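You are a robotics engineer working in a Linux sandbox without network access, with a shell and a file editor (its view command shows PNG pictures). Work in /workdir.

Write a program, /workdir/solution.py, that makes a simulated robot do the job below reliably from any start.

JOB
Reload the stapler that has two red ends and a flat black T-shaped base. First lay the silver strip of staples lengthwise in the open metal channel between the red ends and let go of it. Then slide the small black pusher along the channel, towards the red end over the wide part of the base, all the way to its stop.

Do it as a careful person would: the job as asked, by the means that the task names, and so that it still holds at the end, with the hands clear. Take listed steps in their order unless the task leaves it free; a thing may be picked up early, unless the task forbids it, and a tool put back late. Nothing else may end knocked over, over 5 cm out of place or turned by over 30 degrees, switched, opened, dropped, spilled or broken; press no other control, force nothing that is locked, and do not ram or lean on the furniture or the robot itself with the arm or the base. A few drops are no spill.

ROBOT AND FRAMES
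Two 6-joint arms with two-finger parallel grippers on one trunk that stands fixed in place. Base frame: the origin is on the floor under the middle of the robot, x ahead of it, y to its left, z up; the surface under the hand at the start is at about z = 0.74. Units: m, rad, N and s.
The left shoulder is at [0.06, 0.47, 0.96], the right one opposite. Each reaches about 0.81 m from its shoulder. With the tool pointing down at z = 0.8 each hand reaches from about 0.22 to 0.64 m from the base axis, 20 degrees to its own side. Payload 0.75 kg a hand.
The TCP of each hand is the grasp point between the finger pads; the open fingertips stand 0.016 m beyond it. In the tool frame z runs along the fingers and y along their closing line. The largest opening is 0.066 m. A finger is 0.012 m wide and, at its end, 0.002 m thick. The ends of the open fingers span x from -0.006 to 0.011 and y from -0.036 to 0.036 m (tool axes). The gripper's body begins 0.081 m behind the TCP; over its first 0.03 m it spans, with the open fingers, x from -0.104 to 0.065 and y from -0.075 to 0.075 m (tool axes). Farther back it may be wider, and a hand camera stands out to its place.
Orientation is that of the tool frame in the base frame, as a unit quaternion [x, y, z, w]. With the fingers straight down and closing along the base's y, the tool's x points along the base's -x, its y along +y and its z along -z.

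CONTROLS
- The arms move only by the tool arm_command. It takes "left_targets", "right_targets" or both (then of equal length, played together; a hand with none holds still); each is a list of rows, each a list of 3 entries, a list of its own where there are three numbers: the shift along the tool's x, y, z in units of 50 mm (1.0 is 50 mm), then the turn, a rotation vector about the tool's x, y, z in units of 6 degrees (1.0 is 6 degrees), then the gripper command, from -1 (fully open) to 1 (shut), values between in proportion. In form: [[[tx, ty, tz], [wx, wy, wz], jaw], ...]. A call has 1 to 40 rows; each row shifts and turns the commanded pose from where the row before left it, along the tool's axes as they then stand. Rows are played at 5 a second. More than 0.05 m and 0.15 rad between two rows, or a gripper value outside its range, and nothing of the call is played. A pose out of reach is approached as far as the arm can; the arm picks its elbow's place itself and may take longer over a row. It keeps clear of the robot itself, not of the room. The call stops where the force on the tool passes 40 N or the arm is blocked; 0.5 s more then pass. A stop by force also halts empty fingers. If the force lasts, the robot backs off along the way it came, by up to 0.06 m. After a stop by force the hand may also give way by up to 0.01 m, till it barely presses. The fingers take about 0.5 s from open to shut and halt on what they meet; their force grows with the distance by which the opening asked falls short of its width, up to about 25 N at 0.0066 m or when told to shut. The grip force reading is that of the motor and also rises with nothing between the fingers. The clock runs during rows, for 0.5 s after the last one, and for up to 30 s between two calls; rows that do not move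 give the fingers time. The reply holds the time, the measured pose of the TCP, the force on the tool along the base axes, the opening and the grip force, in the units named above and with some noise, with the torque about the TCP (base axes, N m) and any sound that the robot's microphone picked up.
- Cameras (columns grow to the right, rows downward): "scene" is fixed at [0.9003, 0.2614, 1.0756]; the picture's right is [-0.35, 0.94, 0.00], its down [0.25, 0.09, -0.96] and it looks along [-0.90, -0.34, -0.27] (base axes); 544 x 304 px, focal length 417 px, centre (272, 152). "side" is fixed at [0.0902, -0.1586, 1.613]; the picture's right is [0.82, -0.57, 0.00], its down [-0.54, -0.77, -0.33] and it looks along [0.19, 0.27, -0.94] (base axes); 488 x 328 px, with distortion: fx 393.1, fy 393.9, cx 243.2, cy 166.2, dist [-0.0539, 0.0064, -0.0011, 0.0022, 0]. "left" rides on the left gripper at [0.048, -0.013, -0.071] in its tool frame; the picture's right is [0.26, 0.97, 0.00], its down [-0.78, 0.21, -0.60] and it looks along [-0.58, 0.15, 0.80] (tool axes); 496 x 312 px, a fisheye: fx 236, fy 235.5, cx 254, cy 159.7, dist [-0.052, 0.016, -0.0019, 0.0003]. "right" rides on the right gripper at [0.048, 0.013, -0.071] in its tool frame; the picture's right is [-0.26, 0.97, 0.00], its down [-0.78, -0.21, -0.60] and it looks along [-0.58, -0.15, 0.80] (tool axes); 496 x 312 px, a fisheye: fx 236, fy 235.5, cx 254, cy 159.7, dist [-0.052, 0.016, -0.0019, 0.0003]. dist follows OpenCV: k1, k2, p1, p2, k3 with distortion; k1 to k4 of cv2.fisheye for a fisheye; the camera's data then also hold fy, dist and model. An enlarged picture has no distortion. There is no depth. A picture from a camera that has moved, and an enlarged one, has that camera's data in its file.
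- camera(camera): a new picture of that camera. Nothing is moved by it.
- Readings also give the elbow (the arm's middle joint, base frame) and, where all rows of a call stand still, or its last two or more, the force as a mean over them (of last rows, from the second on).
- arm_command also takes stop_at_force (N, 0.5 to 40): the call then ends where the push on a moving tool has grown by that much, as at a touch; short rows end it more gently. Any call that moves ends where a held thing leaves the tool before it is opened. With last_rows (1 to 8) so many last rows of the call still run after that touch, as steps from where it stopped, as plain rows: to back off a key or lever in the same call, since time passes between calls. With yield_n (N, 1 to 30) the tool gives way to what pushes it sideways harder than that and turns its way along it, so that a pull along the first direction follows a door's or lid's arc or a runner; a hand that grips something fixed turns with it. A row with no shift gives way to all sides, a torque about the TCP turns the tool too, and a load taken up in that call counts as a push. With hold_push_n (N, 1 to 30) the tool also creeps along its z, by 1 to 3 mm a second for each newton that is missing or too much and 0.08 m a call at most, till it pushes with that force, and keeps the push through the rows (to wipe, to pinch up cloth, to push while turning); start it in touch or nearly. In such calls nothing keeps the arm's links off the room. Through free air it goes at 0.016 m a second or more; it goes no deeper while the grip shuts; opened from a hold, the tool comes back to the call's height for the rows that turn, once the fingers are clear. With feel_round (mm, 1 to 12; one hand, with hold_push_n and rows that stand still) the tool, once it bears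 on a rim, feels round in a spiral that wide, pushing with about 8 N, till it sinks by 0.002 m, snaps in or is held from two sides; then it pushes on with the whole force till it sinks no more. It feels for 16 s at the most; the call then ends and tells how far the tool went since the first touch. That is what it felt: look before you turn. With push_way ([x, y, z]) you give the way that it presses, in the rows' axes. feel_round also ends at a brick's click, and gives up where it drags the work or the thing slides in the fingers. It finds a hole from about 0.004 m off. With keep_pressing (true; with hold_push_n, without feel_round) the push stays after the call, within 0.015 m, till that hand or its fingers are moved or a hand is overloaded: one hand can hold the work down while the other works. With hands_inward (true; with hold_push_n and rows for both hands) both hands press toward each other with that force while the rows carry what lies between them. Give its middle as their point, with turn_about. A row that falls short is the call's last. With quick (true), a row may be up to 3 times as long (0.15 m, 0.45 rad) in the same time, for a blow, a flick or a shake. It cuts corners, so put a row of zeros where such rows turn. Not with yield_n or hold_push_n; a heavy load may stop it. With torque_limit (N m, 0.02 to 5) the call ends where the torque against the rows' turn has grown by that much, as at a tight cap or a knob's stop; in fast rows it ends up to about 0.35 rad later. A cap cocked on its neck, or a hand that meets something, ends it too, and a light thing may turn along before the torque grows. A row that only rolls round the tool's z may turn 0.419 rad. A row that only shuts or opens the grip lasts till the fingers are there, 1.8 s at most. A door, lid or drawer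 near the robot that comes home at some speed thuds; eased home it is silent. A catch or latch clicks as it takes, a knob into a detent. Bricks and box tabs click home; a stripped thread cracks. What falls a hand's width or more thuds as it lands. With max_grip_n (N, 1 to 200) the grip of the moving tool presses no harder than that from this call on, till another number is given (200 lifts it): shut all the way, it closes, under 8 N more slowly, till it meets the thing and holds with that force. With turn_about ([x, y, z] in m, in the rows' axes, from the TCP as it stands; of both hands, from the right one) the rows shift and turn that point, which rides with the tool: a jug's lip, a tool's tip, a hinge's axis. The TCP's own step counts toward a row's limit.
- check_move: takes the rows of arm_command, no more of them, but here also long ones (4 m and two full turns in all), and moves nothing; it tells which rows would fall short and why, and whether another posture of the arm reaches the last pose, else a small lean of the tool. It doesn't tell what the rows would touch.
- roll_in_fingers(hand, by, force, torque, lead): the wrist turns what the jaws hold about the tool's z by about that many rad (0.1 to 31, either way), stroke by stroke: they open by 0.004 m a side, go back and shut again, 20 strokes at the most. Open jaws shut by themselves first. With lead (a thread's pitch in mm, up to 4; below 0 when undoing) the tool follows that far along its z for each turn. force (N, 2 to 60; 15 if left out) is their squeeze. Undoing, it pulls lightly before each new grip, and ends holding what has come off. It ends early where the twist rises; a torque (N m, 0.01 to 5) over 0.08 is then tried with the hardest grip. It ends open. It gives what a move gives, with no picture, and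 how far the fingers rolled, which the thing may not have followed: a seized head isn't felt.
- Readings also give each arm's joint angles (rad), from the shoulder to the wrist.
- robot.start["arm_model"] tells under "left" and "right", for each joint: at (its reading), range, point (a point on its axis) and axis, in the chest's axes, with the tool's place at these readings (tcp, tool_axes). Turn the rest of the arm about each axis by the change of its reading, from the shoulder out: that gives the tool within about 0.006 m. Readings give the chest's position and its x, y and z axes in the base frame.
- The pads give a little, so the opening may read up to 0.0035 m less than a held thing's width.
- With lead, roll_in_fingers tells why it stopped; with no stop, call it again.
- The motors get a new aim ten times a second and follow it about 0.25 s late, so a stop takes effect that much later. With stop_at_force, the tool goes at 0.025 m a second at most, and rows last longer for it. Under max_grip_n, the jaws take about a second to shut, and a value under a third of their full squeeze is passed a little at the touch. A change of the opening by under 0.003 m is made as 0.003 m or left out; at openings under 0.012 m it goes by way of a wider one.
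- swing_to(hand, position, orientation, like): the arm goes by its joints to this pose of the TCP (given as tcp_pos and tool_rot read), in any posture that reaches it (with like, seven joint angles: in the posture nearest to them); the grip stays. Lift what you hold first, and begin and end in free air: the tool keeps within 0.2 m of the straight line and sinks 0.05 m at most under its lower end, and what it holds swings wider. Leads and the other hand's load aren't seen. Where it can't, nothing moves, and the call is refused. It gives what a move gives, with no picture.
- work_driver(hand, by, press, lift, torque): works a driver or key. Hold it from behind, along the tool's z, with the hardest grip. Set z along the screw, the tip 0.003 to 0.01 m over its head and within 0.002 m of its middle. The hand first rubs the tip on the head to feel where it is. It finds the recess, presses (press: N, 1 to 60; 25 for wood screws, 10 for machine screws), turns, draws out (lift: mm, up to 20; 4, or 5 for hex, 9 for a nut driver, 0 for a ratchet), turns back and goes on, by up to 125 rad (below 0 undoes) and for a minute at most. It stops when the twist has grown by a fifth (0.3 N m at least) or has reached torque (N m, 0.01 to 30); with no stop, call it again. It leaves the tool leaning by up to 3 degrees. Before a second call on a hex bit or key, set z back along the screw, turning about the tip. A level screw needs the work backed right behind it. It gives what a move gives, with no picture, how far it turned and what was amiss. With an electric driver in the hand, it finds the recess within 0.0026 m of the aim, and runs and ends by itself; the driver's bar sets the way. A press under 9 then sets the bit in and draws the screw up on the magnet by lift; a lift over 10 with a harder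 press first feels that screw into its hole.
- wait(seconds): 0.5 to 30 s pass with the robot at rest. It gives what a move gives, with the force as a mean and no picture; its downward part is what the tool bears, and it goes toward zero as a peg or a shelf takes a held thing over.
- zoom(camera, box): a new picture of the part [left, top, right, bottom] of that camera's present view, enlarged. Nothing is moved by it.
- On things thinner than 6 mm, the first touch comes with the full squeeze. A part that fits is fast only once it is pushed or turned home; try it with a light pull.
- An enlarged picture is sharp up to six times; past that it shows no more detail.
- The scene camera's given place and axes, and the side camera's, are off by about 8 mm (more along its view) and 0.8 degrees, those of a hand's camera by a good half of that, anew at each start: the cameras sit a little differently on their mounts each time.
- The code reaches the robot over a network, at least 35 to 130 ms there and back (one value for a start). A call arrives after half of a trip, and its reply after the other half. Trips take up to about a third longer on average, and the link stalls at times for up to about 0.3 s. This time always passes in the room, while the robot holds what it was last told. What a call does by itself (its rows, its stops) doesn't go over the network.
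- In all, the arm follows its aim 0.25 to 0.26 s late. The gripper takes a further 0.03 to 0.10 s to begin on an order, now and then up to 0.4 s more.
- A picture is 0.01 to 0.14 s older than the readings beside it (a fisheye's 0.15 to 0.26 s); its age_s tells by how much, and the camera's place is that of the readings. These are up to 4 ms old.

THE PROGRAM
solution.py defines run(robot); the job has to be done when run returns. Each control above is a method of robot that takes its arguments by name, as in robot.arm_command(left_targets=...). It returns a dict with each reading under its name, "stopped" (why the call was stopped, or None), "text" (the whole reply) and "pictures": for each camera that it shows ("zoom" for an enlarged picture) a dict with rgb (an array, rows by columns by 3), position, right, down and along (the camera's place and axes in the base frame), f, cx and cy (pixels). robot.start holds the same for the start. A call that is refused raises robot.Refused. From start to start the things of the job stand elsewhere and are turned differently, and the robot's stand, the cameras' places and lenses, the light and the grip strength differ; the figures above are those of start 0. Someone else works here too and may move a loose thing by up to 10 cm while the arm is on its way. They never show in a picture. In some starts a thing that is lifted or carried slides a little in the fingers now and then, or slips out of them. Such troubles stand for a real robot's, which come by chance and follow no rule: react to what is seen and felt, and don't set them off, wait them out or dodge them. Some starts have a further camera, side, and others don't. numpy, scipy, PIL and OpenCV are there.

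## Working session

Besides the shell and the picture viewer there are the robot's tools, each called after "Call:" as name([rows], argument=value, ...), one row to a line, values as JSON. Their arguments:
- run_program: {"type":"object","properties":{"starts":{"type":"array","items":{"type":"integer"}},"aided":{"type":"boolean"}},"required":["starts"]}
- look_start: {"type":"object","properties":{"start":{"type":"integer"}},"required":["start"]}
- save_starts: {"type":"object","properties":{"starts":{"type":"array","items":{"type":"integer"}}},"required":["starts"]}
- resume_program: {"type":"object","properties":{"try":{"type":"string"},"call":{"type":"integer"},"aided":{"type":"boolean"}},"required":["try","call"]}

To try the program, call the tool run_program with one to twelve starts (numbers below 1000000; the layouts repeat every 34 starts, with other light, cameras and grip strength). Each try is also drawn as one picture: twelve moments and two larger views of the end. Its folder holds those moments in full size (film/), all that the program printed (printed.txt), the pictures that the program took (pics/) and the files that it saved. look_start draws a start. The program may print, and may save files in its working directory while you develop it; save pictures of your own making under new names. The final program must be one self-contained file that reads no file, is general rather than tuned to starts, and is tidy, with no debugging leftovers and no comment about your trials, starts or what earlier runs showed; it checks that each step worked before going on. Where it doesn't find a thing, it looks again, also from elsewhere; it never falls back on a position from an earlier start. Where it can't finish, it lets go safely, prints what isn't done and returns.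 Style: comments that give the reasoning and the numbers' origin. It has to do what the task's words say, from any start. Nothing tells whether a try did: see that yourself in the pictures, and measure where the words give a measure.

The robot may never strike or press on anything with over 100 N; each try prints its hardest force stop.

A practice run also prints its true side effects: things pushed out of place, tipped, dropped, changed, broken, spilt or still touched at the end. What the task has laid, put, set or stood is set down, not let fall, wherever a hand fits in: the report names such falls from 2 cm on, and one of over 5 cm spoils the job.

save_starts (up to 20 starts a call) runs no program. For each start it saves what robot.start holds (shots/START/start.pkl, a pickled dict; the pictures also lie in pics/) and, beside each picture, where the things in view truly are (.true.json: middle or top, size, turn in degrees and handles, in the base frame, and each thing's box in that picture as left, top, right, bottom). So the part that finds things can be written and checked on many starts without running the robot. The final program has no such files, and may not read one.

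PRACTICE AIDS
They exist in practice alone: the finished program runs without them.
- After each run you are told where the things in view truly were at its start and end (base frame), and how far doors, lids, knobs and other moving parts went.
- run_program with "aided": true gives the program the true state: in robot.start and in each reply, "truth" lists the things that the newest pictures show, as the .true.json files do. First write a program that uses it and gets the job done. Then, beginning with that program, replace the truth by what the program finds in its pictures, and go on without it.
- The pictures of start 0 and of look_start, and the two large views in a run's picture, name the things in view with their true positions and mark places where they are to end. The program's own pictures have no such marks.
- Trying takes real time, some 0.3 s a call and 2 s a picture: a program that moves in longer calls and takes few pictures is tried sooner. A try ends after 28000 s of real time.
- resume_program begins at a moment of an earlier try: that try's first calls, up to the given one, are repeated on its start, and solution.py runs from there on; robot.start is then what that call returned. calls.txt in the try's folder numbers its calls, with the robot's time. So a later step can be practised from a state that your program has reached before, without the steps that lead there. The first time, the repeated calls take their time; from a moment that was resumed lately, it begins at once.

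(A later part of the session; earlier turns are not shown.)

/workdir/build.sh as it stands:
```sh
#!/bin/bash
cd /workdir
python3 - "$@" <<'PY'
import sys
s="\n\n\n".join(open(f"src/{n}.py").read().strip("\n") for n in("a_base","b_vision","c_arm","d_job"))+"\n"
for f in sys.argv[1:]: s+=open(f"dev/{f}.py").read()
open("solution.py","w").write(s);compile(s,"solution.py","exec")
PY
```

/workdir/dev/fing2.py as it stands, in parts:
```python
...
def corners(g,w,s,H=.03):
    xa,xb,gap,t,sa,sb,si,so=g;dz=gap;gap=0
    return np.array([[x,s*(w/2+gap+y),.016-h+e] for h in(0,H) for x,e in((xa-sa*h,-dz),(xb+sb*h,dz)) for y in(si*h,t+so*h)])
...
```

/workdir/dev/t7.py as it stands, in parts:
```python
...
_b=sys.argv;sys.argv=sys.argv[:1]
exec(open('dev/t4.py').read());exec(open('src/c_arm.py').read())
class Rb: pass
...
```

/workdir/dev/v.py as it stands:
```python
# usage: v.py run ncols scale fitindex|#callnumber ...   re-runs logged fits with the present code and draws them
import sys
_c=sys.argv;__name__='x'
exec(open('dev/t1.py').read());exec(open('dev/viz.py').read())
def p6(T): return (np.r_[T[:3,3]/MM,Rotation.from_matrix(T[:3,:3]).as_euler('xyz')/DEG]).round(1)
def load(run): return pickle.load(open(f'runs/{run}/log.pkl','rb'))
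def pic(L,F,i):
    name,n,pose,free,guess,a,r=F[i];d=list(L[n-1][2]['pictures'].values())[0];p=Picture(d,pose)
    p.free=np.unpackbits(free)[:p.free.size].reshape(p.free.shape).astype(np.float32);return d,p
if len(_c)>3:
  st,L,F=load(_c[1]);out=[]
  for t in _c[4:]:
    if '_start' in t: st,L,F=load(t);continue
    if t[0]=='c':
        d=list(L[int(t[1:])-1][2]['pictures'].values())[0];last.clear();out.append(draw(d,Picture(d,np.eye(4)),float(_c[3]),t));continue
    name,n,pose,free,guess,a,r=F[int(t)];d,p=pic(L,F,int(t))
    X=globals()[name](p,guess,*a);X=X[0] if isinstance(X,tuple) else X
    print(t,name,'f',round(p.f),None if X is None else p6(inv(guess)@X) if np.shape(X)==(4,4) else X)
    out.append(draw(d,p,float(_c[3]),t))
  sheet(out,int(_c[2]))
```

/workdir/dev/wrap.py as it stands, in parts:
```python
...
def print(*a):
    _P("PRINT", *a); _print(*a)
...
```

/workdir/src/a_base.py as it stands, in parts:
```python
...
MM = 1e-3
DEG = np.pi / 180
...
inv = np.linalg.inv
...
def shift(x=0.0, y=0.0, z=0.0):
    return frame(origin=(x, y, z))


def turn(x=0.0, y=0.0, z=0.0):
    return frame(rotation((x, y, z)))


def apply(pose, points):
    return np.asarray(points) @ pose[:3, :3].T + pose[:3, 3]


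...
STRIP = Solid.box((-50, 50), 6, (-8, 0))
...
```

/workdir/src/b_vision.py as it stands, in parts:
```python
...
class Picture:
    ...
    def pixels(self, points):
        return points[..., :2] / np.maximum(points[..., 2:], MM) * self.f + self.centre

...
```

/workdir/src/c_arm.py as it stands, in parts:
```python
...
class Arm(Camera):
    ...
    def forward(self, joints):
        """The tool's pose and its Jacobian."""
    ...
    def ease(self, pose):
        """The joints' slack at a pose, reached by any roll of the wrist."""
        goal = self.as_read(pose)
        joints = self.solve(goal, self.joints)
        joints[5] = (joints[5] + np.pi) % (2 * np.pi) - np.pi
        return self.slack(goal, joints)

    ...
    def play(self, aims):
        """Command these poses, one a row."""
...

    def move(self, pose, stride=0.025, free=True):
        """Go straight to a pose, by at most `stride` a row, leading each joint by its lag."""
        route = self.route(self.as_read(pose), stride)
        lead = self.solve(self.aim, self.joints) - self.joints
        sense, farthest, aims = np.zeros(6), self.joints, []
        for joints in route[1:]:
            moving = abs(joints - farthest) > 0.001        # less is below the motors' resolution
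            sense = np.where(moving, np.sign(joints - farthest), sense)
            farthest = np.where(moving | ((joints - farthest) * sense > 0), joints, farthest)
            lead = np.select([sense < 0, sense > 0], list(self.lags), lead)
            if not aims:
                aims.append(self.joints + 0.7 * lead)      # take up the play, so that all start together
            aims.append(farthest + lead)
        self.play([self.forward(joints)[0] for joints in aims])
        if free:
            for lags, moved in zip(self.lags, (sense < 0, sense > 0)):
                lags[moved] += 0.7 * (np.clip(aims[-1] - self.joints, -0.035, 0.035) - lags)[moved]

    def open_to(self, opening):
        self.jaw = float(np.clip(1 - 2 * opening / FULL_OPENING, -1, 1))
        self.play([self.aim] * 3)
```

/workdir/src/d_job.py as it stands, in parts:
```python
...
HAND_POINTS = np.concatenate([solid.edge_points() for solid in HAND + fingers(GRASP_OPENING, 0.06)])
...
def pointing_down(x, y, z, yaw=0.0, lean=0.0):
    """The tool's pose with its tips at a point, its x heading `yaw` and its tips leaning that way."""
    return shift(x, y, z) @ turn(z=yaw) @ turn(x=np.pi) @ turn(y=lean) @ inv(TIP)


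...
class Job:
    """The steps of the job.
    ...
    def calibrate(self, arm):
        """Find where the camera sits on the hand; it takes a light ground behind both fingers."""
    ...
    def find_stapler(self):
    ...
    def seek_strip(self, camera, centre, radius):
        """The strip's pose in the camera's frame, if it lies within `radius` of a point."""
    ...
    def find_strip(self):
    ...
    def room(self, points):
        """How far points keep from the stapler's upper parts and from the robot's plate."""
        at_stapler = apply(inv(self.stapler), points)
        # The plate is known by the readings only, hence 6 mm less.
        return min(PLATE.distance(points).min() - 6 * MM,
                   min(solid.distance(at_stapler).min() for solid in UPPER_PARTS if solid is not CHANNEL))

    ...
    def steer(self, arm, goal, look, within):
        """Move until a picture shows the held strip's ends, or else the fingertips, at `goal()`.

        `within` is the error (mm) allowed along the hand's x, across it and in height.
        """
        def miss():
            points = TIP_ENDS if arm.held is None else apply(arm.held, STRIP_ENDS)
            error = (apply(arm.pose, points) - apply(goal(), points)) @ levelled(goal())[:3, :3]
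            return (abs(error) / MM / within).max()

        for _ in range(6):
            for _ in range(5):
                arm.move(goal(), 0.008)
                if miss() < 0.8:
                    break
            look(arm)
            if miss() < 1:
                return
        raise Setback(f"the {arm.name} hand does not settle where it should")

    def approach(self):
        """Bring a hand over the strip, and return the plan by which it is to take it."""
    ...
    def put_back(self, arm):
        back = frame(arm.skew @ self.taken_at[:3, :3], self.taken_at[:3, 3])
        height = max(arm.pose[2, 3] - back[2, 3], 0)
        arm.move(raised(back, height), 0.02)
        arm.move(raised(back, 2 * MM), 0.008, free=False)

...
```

View /workdir/runs/011_start26/film.png

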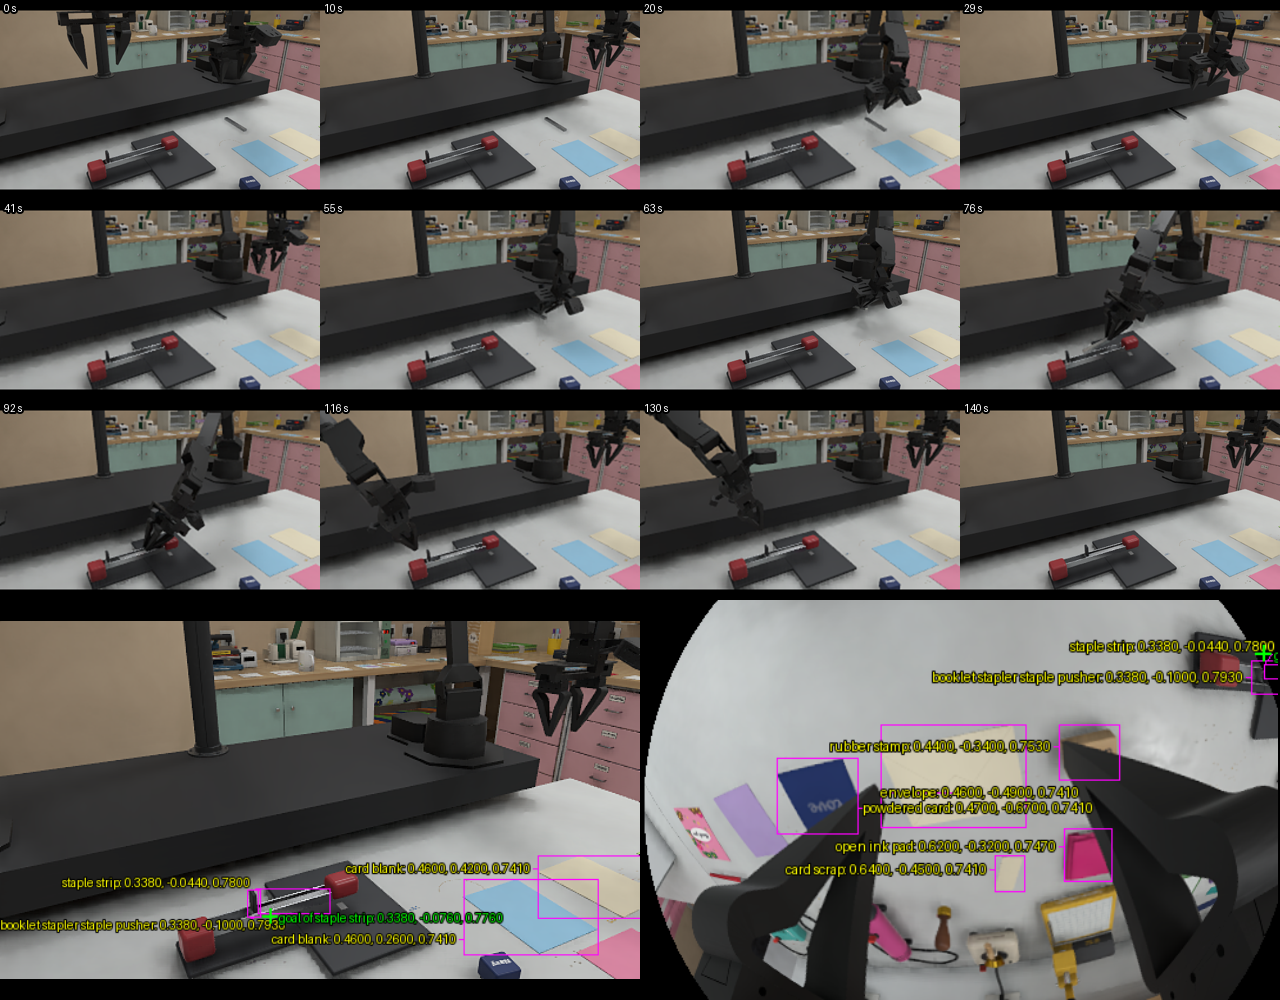

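```bash
cd /workdir && cat > dev/t13.py <<'E'
import sys
sys.argv=sys.argv[:1]
exec(open('dev/v.py').read())
st,L,F=load('011_start26');out=[]
S=shift(.186,.321,.748)@turn(z=179*DEG)
for i,dx in ((36,0),(37,0),(38,0),(41,0)):
    name,n,pose,free,guess,a,r=F[i];d,p=pic(L,F,i)
    im=np.clip((np.array(d['rgb'])/255.)**.6*255,0,255).astype(np.uint8)[...,::-1].copy()
    W=r@inv(S)
    for z,c in((.773,(0,0,255)),(.835,(0,255,0))):
        for y in np.arange(.2,.45,.004):
            u=p.pixels(apply(W,[(.18,y,z)]))[0];cv2.circle(im,tuple(int(v) for v in u),1,c,-1)
    for u in p.pixels(apply(r,STRIP.corners[1::2])):cv2.circle(im,tuple(int(v) for v in u),2,(255,255,0),-1)
    out.append(cv2.resize(im,(400,400)))
cv2.imwrite('dev/m1.png',np.vstack([np.hstack(out[:2]),np.hstack(out[2:])]))
E
python3 dev/t13.py
```

```text
(no output)
```

View /workdir/dev/m1.png

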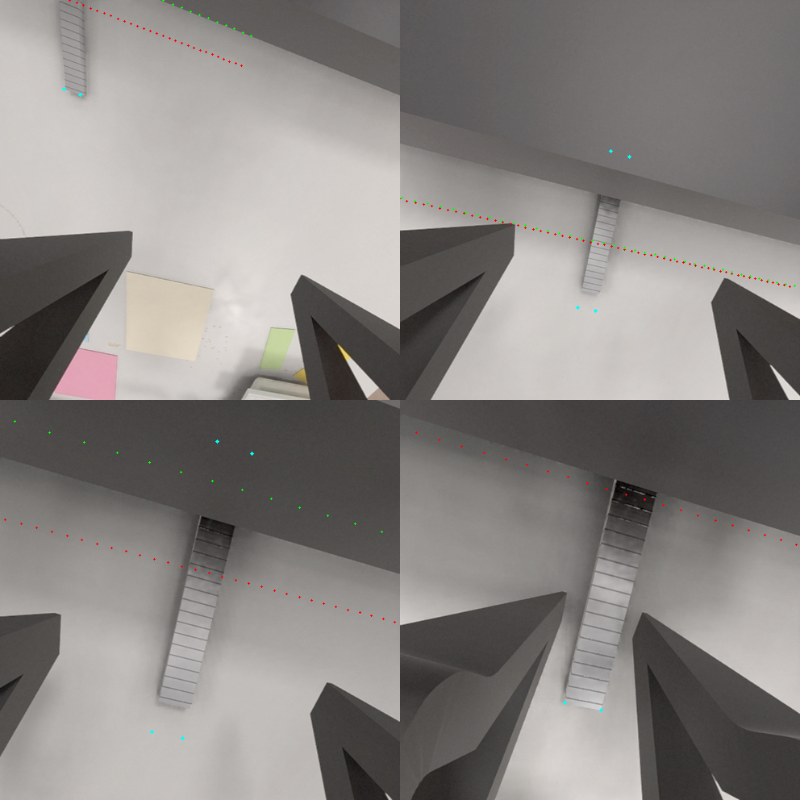

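```bash
cd /workdir && python3 - <<'E'
s=open('src/c_arm.py').read()
s=s.replace('''    def move(self, pose, stride=0.025, free=True):
        """Go straight to a pose, by at most `stride` a row, leading each joint by its lag."""''','''    def move(self, pose, stride=0.025, press=0.0):
        """Go straight to a pose, by at most `stride` a row, leading each joint by its lag.

        With `press`, the whole way is commanded that much lower, to bear on something.
        """''')
s=s.replace("""        self.play([self.forward(joints)[0] for joints in aims])
        if free:""","""        self.play([shift(z=-press) @ self.forward(joints)[0] for joints in aims])
        if not press:""")
open('src/c_arm.py','w').write(s)
s=open('src/d_job.py').read()
s=s.replace(", 0.008, free=False)",", 0.008)")
open('src/d_job.py','w').write(s)
E
cat > dev/x_drag.py <<'E'

def run(robot):
    job = Job(robot)
    arm = job.arms[0]
    job.calibrate(arm); job.find_stapler(); job.find_strip()
    plan = job.approach()
    job.steer(arm, lambda: job.strip @ shift(z=.05) @ plan.grasp, job.see_strip, (12, 12, 12))
    arm.open_to(0)
    lean = 35 * DEG
    def on(h): return pointing_down(*job.strip[:3, 3] + (0, 0, h), np.pi, lean) @ shift(5 * MM)
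    for dx, press in ((.04, .006), (-.04, .006), (-.04, .01), (-.04, .01), (-.02, .01), (.06, .008)):
        try:
            job.steer(arm, lambda: on(.012), job.see_strip, (2, 5, 4))
            print("room", job.room(apply(on(0), HAND_POINTS)), arm.ease(on(0)))
            arm.move(on(0), .008, press)
            arm.move(shift(dx) @ on(0), .008, press)
            job.strip = shift(dx) @ job.strip
            arm.move(shift(.02) @ on(.03), .008)
            seen = job.seek_strip(arm, job.strip[:3, 3], .05)
            job.strip = arm.eye @ seen
            print("dragged", dx, press, job.strip[:3, 3].round(3).tolist())
        except Setback as e:
            print(e); break
E
./build.sh x_drag wrap
```

```text
(no output)
```

Call:
run_program(starts=[12], aided=true)

```text
start 12: the program ran to its end; ended at 32 s after 14 calls; force stops 0; side effects: none; picture: runs/012_start12/film.png
truly, at the start (base frame, m): staple strip middle [0.282, 0.282, 0.744], turned 0.0 degrees; booklet stapler staple channel top [0.34, -0.08, 0.776], turned 180.0 degrees; booklet stapler staple pusher middle [0.34, -0.15, 0.793], slid to 0.0 (shut 0.0, open 0.046); booklet stapler arm middle [0.34, -0.01, 0.785], turned to -0.0 degrees (shut 0.0, open 5.0); booklet stapler middle [0.34, -0.05, 0.765], turned 180.0 degrees; ink cube middle [0.54, 0.12, 0.755], turned -100.0 degrees; card blank middle [0.46, 0.26, 0.741], turned -91.0 degrees; rubber stamp middle [0.5, -0.27, 0.753], turned -90.0 degrees; rubber stamp middle [0.44, -0.34, 0.753], turned -84.0 degrees; card blank middle [0.46, 0.42, 0.741], turned -88.0 degrees
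truly, at the end (base frame, m): staple strip middle [0.282, 0.282, 0.744], turned 0.0 degrees; booklet stapler staple channel top [0.34, -0.08, 0.776], turned 180.0 degrees; booklet stapler staple pusher middle [0.34, -0.15, 0.793], slid to 0.0 (shut 0.0, open 0.046); card blank middle [0.46, 0.26, 0.741], turned -91.0 degrees; card blank middle [0.46, 0.42, 0.741], turned -88.0 degrees; rubber stamp middle [0.44, -0.34, 0.753], turned -84.0 degrees; envelope middle [0.46, -0.49, 0.741], turned -88.0 degrees; booklet stapler arm middle [0.34, -0.01, 0.785], turned to -0.0 degrees (shut 0.0, open 5.0); ink cube middle [0.54, 0.12, 0.755], turned -100.0 degrees; rubber stamp middle [0.5, -0.27, 0.753], turned -90.0 degrees; booklet stapler middle [0.34, -0.05, 0.765], turned 180.0 degrees; card blank middle [0.62, 0.3, 0.741], turned -91.0 degrees; powdered card middle [0.47, -0.67, 0.741], turned -92.0 degrees; card scrap middle [0.47, 0.59, 0.741], turned -80.0 degrees; card scrap middle [0.64, -0.45, 0.741], turned -105.0 degrees; open ink pad middle [0.62, -0.32, 0.747], turned -90.0 degrees
truly, parts that move: booklet stapler staple pusher slides from 0 (shut) to 46 (open) mm: 0 at the start, 0 to 0 on the way, 0 at the end; booklet stapler arm turns from 0 (shut) to 5 (open) degrees: -0 at the start, -0 to -0 on the way, -0 at the end; die press die lid turns from 0 (shut) to 115 (open) degrees: -0.7 at the start, -0.7 to -0.7 on the way, -0.7 at the end; die press cutting plate slides from 0 (shut) to 280 (open) mm: 0 at the start, 0 to 0 on the way, 0 at the end; die press crank turns from 0 (shut) to 360 (open) degrees: 0 at the start, 0 to 0 on the way, 0 at the end
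the strip is not where it was
```

```bash
cd /workdir && ./build.sh; sed 's/  */ /g; s/\[ /[/g' runs/012_start12/out.txt | cut -c1-150 | sed -n '/room/,$p' | grep -v "fit_strip \["
```

```text
(no output)
```

```bash
cd /workdir && sed 's/  */ /g; s/\[ /[/g' runs/012_start12/out.txt | cut -c1-150 | tail -6; python3 dev/v.py 012_start12 1 0.7 c14
```

```text
#10 t=23.5 left move [0.8 -3.7 -66.5 -0.5 0.2 0.8] miss [0.4 -0.9 0.7] w 0.0659 F [2.1, -3.1, 6.1]
#11 fit4 fit_strip [1.2 -0.3 0.2 0. 0. 0.3] 
 see_strip tips [-2.1 -0.1 45.7 0. -16.4 -0.6] skew [0.8 0. -1.7] cpu 0.1
#13 t=31.4 left move [-3.6 1.3 -29.5 14.7 14.8 89.5] miss [-0.1 -1.2 1. ] w 0.0 F [-12.8, 6.5, 5.2]
#14 fit5 fit_strip None 
PRINT the strip is not where it was
```

View /workdir/dev/m1.png

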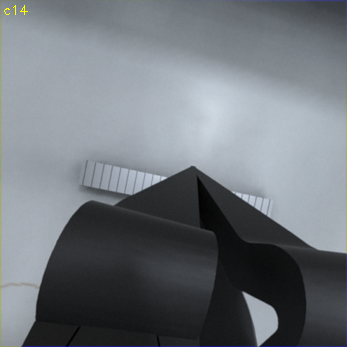

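```bash
cd /workdir && python3 - <<'E'
s=open('dev/x_drag.py').read()
s=s.replace("job.steer(arm, lambda: on(.012), job.see_strip, (2, 5, 4))","job.steer(arm, lambda: shift(.02) @ on(.012), job.see_strip, (5, 5, 5)); job.steer(arm, lambda: on(.004), lambda arm: None, (2, 4, 3))")
open('dev/x_drag.py','w').write(s)
E
./build.sh x_drag wrap
```

```text
(no output)
```

Call:
run_program(starts=[12], aided=true)

```text
start 12: the program ran to its end; ended at 77 s after 44 calls; force stops 1, the hardest at 44 N; side effects: staple strip is still touched; picture: runs/013_start12/film.png
truly, at the start (base frame, m): staple strip middle [0.282, 0.282, 0.744], turned 0.0 degrees; booklet stapler staple channel top [0.34, -0.08, 0.776], turned 180.0 degrees; booklet stapler staple pusher middle [0.34, -0.15, 0.793], slid to 0.0 (shut 0.0, open 0.046); booklet stapler arm middle [0.34, -0.01, 0.785], turned to -0.0 degrees (shut 0.0, open 5.0); booklet stapler middle [0.34, -0.05, 0.765], turned 180.0 degrees; ink cube middle [0.54, 0.12, 0.755], turned -100.0 degrees; card blank middle [0.46, 0.26, 0.741], turned -91.0 degrees; rubber stamp middle [0.5, -0.27, 0.753], turned -90.0 degrees; rubber stamp middle [0.44, -0.34, 0.753], turned -84.0 degrees; card blank middle [0.46, 0.42, 0.741], turned -88.0 degrees
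truly, at the end (base frame, m): staple strip middle [0.222, 0.265, 0.744], turned 2.0 degrees; booklet stapler staple channel top [0.34, -0.08, 0.776], turned 180.0 degrees; booklet stapler staple pusher middle [0.34, -0.15, 0.793], slid to 0.0 (shut 0.0, open 0.046); card blank middle [0.46, 0.26, 0.741], turned -91.0 degrees; rubber stamp middle [0.44, -0.34, 0.753], turned -84.0 degrees; envelope middle [0.46, -0.49, 0.741], turned -88.0 degrees; card blank middle [0.46, 0.42, 0.741], turned -88.0 degrees; booklet stapler arm middle [0.34, -0.01, 0.785], turned to -0.0 degrees (shut 0.0, open 5.0); rubber stamp middle [0.5, -0.27, 0.753], turned -90.0 degrees; booklet stapler middle [0.34, -0.05, 0.765], turned 180.0 degrees; powdered card middle [0.47, -0.67, 0.741], turned -92.0 degrees; ink cube middle [0.54, 0.12, 0.755], turned -100.0 degrees; card scrap middle [0.64, -0.45, 0.741], turned -105.0 degrees; open ink pad middle [0.62, -0.32, 0.747], turned -90.0 degrees; card blank middle [0.62, 0.3, 0.741], turned -91.0 degrees; card scrap middle [0.47, 0.59, 0.741], turned -80.0 degrees
truly, parts that move: booklet stapler staple pusher slides from 0 (shut) to 46 (open) mm: 0 at the start, 0 to 0 on the way, 0 at the end; booklet stapler arm turns from 0 (shut) to 5 (open) degrees: -0 at the start, -0 to -0 on the way, -0 at the end; die press die lid turns from 0 (shut) to 115 (open) degrees: -0.7 at the start, -0.7 to -0.7 on the way, -0.7 at the end; die press cutting plate slides from 0 (shut) to 280 (open) mm: 0 at the start, 0 to 0 on the way, 0 at the end; die press crank turns from 0 (shut) to 360 (open) degrees: 0 at the start, 0 to 0 on the way, 0 at the end; stamp platform lid turns from 0 (shut) to 168 (open) degrees: -0.8 at the start, -0.8 to -0.8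 on the way, -0.8 at the end
room 0.088196925779498 0.6140792384760423
dragged 0.04 0.006 [0.319, 0.276, 0.749]
room 0.12379092650040202 0.5483730668420502
dragged -0.04 0.006 [0.284, 0.274, 0.749]
room 0.09007541129282082 0.601886842188236
dragged -0.04 0.01 [0.254, 0.269, 0.748]
room 0.0595578302086855 0.6501447549013194
dragged -0.04 0.01 [0.222, 0.262, 0.749]
room 0.02802373639639647 0.6891428771113016
the left arm stopped: stopped in row 3 (left hand): the force on the tool passed its limit at 44 N (the readings are from after the stop); the commanded pose is now the measured one
```

```bash
cd /workdir && ./build.sh; sed 's/  */ /g; s/\[ /[/g' runs/013_start12/out.txt | cut -c1-130 | grep -A6 -E "room" | grep -v "fit_strip \["
```

```text
PRINT room 0.088196925779498 0.6140792384760423
#16 t=34.3 left move [0.5 -0.2 -3.7 -0. -0.1 0.3] miss [-0.5 -0.8 0.1] w 0.0 F [-1.7, 1.5, 21.7]
 TRUTH staple strip [0.317, 0.278, 0.744] 1.0
#17 t=36.9 left move [40.5 0.8 -0.1 0.2 -0.1 -0.1] miss [-3.7 -4.8 0.4] w 0.0 F [-18.3, 5.2, 17.9]
 TRUTH staple strip [0.318, 0.278, 0.744] 1.0
#18 t=39.5 left move [23.7 4.8 29.6 0.6 -0.8 -0.6] miss [-2.2 -1. -2.3] w 0.0 F [-3.4, 0.0, -8.8]
--
PRINT room 0.12379092650040202 0.5483730668420502
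#23 t=44.8 left move [-0.6 0. -2.1 -0.2 0.1 0.1] miss [2.2 -0.9 0.3] w 0.0 F [0.5, 0.4, 19.3]
 TRUTH staple strip [0.284, 0.276, 0.744] 1.0
#24 t=47.6 left move [-42.2 0.9 -0.3 0.7 0.3 -0.3] miss [6.3 -2.8 0.4] w 0.0 F [15.2, -5.5, 0.7]
 TRUTH staple strip [0.284, 0.275, 0.744] 1.0
#25 t=50.0 left move [13.7 2.8 29.6 0.8 1.2 -0.3] miss [-1. -0.9 0.6] w 0.0 F [-3.3, 0.9, -9.8]
--
PRINT room 0.09007541129282082 0.601886842188236
#30 t=55.3 left move [0.1 -0. -3.9 -0. 0.3 -0.3] miss [0.4 -1.1 0.6] w 0.0 F [-13.7, 12.9, 27.9]
 TRUTH staple strip [0.254, 0.271, 0.744] 2.0
#31 t=57.9 left move [-40.4 1.1 -0.6 0.1 0.1 -0.2] miss [10.5 -5. 0.6] w 0.0 F [16.4, -5.5, 9.5]
#32 t=60.2 left move [9.5 5. 29.4 1.7 1.6 -0.7] miss [-2.3 -0.2 -1.4] w 0.0 F [-4.1, 0.7, -10.0]
PRINT dragged -0.04 0.01 [0.254, 0.269, 0.748]
--
PRINT room 0.0595578302086855 0.6501447549013194
#37 t=65.8 left move [-0.8 -1.4 -2.2 0. -0.2 -0.3] miss [0.6 1.4 0.2] w 0.0 F [-1.4, 8.9, 30.8]
 TRUTH staple strip [0.224, 0.265, 0.744] 2.0
#38 t=68.4 left move [-40.6 -1.4 -0.2 0.4 0.1 -0.1] miss [10.8 -4.9 0.1] w 0.0 F [16.4, -3.9, 11.7]
 TRUTH staple strip [0.222, 0.264, 0.744] 2.0
#39 t=70.8 left move [9.2 4.9 29.9 1.6 1.9 -0.3] miss [-0.3 1.4 1. ] w 0.0 F [-3.2, 1.8, -10.6]
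--
PRINT room 0.02802373639639647 0.6891428771113016
 TRUTH staple strip [0.222, 0.265, 0.744] 2.0
#44 t=76.7 left move [0.9 -1.3 -3.2 -0.3 -0.1 0.3] miss [-1.6 0.5 0.9] w 0.0004 F [2.6, -1.2, 1.2]
PRINT the left arm stopped: stopped in row 3 (left hand): the force on the tool passed its limit at 44 N (the readings are from af
```

```bash
cd /workdir && for r in 010_start9 010_start20; do grep -A12 "move \[ *0. *0. *35" runs/$r/out.txt | grep fit_strip | head -1;  grep -o "grasp.*" runs/$r/out.txt | sed -n '2p;$p'; done; for r in 009_start7 011_start29 011_start31 011_start26 010_start9 010_start11; do echo == $r;  sed 's/  */ /g; s/\[ /[/g' runs/$r/out.txt | grep -v "TRUTH staple" | tail -n +6 | grep -A1 "TRUTH book" | grep -v "^--" | cut -c1-110; done
```

```text
#23 fit9 fit_strip [ 0.2 -0.4  1.7 -3.5  0.3 -0.1] 
grasp [ -0.6   0.3  -5.   -3.2 -16.    0.8] cpu 0.5
grasp [ -0.6   0.3  -5.   -2.3 -16.    0.5] cpu 0.4
#24 fit9 fit_strip [ 0.2 -0.7  2.2  8.2 -0.3  0.4] 
grasp [  1.    0.3  -4.   -2.3 -23.8   0.4] cpu 0.5
grasp [  1.1   0.2  -3.9  -2.9 -23.8   0.8] cpu 0.4
== 009_start7
 TRUTH booklet stapler [0.34, -0.05, 0.765] 180.0
#35 t=50.1 left move [-0.3 -1.2 -8.2 -0.1 -0.1 -0.2] miss [-1.3 -1.9 1.5] w 0.0108 F [-10.8, 17.4, 3.5]
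 TRUTH booklet stapler [0.34, -0.05, 0.765] -180.0
#36 t=51.3 left move [1.3 1.9 -1.5 0.3 -0.2 0. ] miss [0.9 -1. -0.1] w 0.0108 F [2.4, -4.2, 4.6]
 TRUTH booklet stapler [0.341, -0.05, 0.765] -180.0
#40 t=56.0 left move [0. 0. 90.5 0. 0. 0. ] miss [2.3 1.8 -3.9] w 0.0229 F [-2.5, 1.6, -8.8]
== 011_start29
 TRUTH booklet stapler [0.342, -0.05, 0.765] -179.0
#63 t=89.7 left move [0. 0. 88.1 0. 0. 0. ] miss [5.9 -1.7 0.9] w 0.023 F [0.9, -2.1, -8.7]
== 011_start31
 TRUTH booklet stapler [0.341, -0.05, 0.765] -180.0
#51 t=72.8 left move [0. 0. 92.1 0. 0. 0. ] miss [2.2 1.2 -0.1] w 0.0228 F [-0.4, -0.5, -8.8]
 TRUTH booklet stapler [0.341, -0.049, 0.765] -180.0
#66 t=105.2 right move [-0.2 2.6 1.2 0.7 -0. 0.3] miss [0.1 -1.2 -0.7] w 0.0043 F [-8.8, -12.1, 4.6]
== 011_start26
 TRUTH booklet stapler [0.338, -0.047, 0.765] 180.0
#73 t=94.0 left move [0. 0. 87.8 0. 0. 0. ] miss [-0.6 -0.8 0.8] w 0.0226 F [-0.1, 2.0, -9.2]
 TRUTH booklet stapler [0.338, -0.046, 0.765] 180.0
#85 t=123.9 right move [-1.2 2.8 1.5 0.3 0. 0.2] miss [1.1 -2.4 -1.3] w 0.0051 F [-2.1, -7.4, -6.2]
== 010_start9
 TRUTH booklet stapler [0.339, -0.048, 0.765] 180.0
#44 t=66.7 left move [0. 0. 96.5 0. 0. 0. ] miss [-1.5 -0.8 -2.6] w 0.023 F [-2.0, 4.0, -8.8]
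== 010_start11
 TRUTH booklet stapler [0.341, -0.05, 0.765] -180.0
#63 t=83.0 left move [0. 0. 95.5 0. 0. 0. ] miss [1.5 -0.4 -1.5] w 0.023 F [-1.6, 1.0, -9.0]
```

```bash
cd /workdir && wc -l src/*.py && cat build.sh && cat src/a_base.py
```

```text
  169 src/a_base.py
  428 src/b_vision.py
  212 src/c_arm.py
  445 src/d_job.py
 1254 total
#!/bin/bash
cd /workdir
python3 - "$@" <<'PY'
import sys
s="\n\n\n".join(open(f"src/{n}.py").read().strip("\n") for n in("a_base","b_vision","c_arm","d_job"))+"\n"
for f in sys.argv[1:]: s+=open(f"dev/{f}.py").read()
open("solution.py","w").write(s);compile(s,"solution.py","exec")
PY
"""Reload the stapler: lay the strip of staples in the channel, then slide the pusher home.

The channel leaves the strip 3 mm a side, while the arms' readings are off by a centimetre and
some degrees.  So every fine move is steered by the hand's own camera: shape models of the
fingertips, the strip and the stapler are fitted to its pictures, and the hand is moved by
what lies between them.  The fixed cameras only tell where to look.

Poses are 4 x 4 matrices, in the base frame unless said otherwise; units are m, rad and N.
"""
import collections
import itertools

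import cv2
import numpy as np
from scipy import ndimage
from scipy.spatial.transform import Rotation

MM = 1e-3
DEG = np.pi / 180
TABLE_Z = 0.74
inv = np.linalg.inv
norm = np.linalg.norm


# ------------------------------------------------------------------------------ geometry

def frame(axes=np.eye(3), origin=(0, 0, 0)):
    pose = np.eye(4)
    pose[:3, :3], pose[:3, 3] = axes, origin
    return pose


def rotation(vector):
    return cv2.Rodrigues(np.array(vector, float))[0]


def rotvec(axes):
    return Rotation.from_matrix(axes).as_rotvec()


def squared(axes):
    """The true rotation nearest to axes that were given rounded."""
    return Rotation.from_matrix(axes).as_matrix()


def shift(x=0.0, y=0.0, z=0.0):
    return frame(origin=(x, y, z))


def turn(x=0.0, y=0.0, z=0.0):
    return frame(rotation((x, y, z)))


def apply(pose, points):
    return np.asarray(points) @ pose[:3, :3].T + pose[:3, 3]


def unit(vectors):
    return vectors / (norm(vectors, axis=-1, keepdims=True) + 1e-12)


def heading(pose):
    return np.arctan2(pose[1, 0], pose[0, 0])


def levelled(pose):
    return shift(*pose[:3, 3]) @ turn(z=heading(pose))


def difference(a, b):
    """The shift and the turn (base axes) that take pose a to pose b."""
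    return np.r_[b[:3, 3] - a[:3, 3], rotvec(b[:3, :3] @ a[:3, :3].T)]


def apart(a, b):
    """How far two poses differ; a turn counts by what it moves a point 0.1 m away."""
    return norm(difference(a, b) * np.repeat((1, 0.1), 3))


def grid(xs, ys, z=0.0):
    """Points of a plane, indexed [x, y]."""
    return np.stack(np.broadcast_arrays(np.asarray(xs)[:, None], np.asarray(ys), z), -1)


class Solid:
    """A convex body with the eight corners of a box, rounded off by `radius` all round."""
    EDGES = [(i, i | bit) for i in range(8) for bit in (1, 2, 4) if not i & bit]

    def __init__(self, corners, radius=0.0):
        self.corners, self.radius = np.asarray(corners, float), radius

    @classmethod
    def box(cls, xs, half_width, zs, radius=0.0):
        """From outer measures in mm."""
        spans = [(low + radius, high - radius) for low, high in (xs, (-half_width, half_width), zs)]
        return cls(np.array(list(itertools.product(*spans))) * MM, radius * MM)

    def moved(self, pose):
        return Solid(apply(pose, self.corners), self.radius)

    def grown(self, margin):
        """The corners of the bounding box, with a margin."""
        reach = self.radius + margin
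        return np.array(list(itertools.product(*zip(self.corners.min(0) - reach, self.corners.max(0) + reach))))

    def edge_points(self):
        return np.concatenate([np.linspace(self.corners[i], self.corners[j], 12) for i, j in self.EDGES])

    def distance(self, points):
        """Of points from the body's bounding box."""
        beyond = np.maximum(self.corners.min(0) - points, points - self.corners.max(0))
        return norm(np.maximum(beyond, 0), axis=-1) - self.radius

    def outline(self, eye, spacing):
        """Samples of the silhouette as seen from `eye`: (point, tangent, outward normal) each."""
        samples = []
        for i, j in self.EDGES:
            a, b = self.corners[i], self.corners[j]
            outward = unit(np.cross(b - a, a - eye))
            outward *= np.sign((a - self.corners.mean(0)) @ outward)
            if ((self.corners - a) @ outward).max() < 1e-6:
                count = int(np.ceil(norm(b - a) / spacing - 0.5))
                samples += [(a + (b - a) * (k + 0.5) / count + self.radius * outward,
                             unit(b - a), outward) for k in range(count)]
        return np.reshape(samples, (-1, 3, 3))


# ------------------------------------------------------------------------------ the things
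# All measures are in mm and were taken from enlarged pictures.

# The stapler's frame: on the table under its middle, x along the channel towards the wide end.
WIDE_BASE = Solid.box((0, 150), 110, (2.5, 11.5), 3.6)
STEM = Solid.box((-150, 4), 34.8, (2.5, 11.5), 3.6)
REAR_END = Solid.box((-147.6, -110.2), 17.9, (11, 50), 5.8)
FRONT_END = Solid.box((52.5, 95.3), 15.9, (34, 62), 8.4)
CHANNEL = Solid.box((-110, 53), 11, (34, 48))
TAB = Solid.box((-103, -97), 7.8, (47, 75.5), 2)           # the black pusher, drawn back
UPPER_PARTS = [REAR_END, FRONT_END, CHANNEL, TAB]
STAPLER = UPPER_PARTS + [WIDE_BASE, STEM]
TRAVEL = 46 * MM                                           # the channel's length less the strip's
BASE_Z, FLOOR_Z, RIM_Z = 12 * MM, 36 * MM, 48 * MM
RIM_Y = 10 * MM                                            # middle of the 2 mm walls

# The strip's frame: in the middle of its top face, x along it.  A dark seam crosses it every
# 4 mm.  The metal mirrors the room, so only the seams look alike from every side.
STRIP_LENGTH, STRIP_WIDTH, STRIP_HEIGHT = 100 * MM, 12 * MM, 8 * MM
STRIP = Solid.box((-50, 50), 6, (-8, 0))
PITCH = 4 * MM
SEAMS = np.arange(-12, 13) * PITCH

# The fingers are wedges that end in an edge 10 mm long.  TIP is midway between the two edges.
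FULL_OPENING = 66 * MM
TIP = shift(3.1 * MM, 0, 16 * MM)
# Behind them, in the tool frame: their rail, a housing on one side and the camera on the other.
HAND = [Solid.box((-22, 20), 75, (-111, -81)), Solid.box((-104, -20), 26, (-145, -98)),
        Solid.box((20, 65), 28, (-100, -70))]
# The plate that the arms stand on overhangs the table (base frame).
PLATE = Solid.box((-200, 180), 600, (740, 835))


def fingers(opening, length):
    """The last `length` of both fingers, in the tool frame."""
    return [Solid(apply(TIP, [(x, side * (opening / 2 + y), -up)
                              for up in (0, length)
                              for x in (-5 * MM - 0.366 * up, 5 * MM + 0.196 * up)
                              for y in (0.105 * up, 1.5 * MM + 0.45 * up)]))
            for side in (-1, 1)]
```

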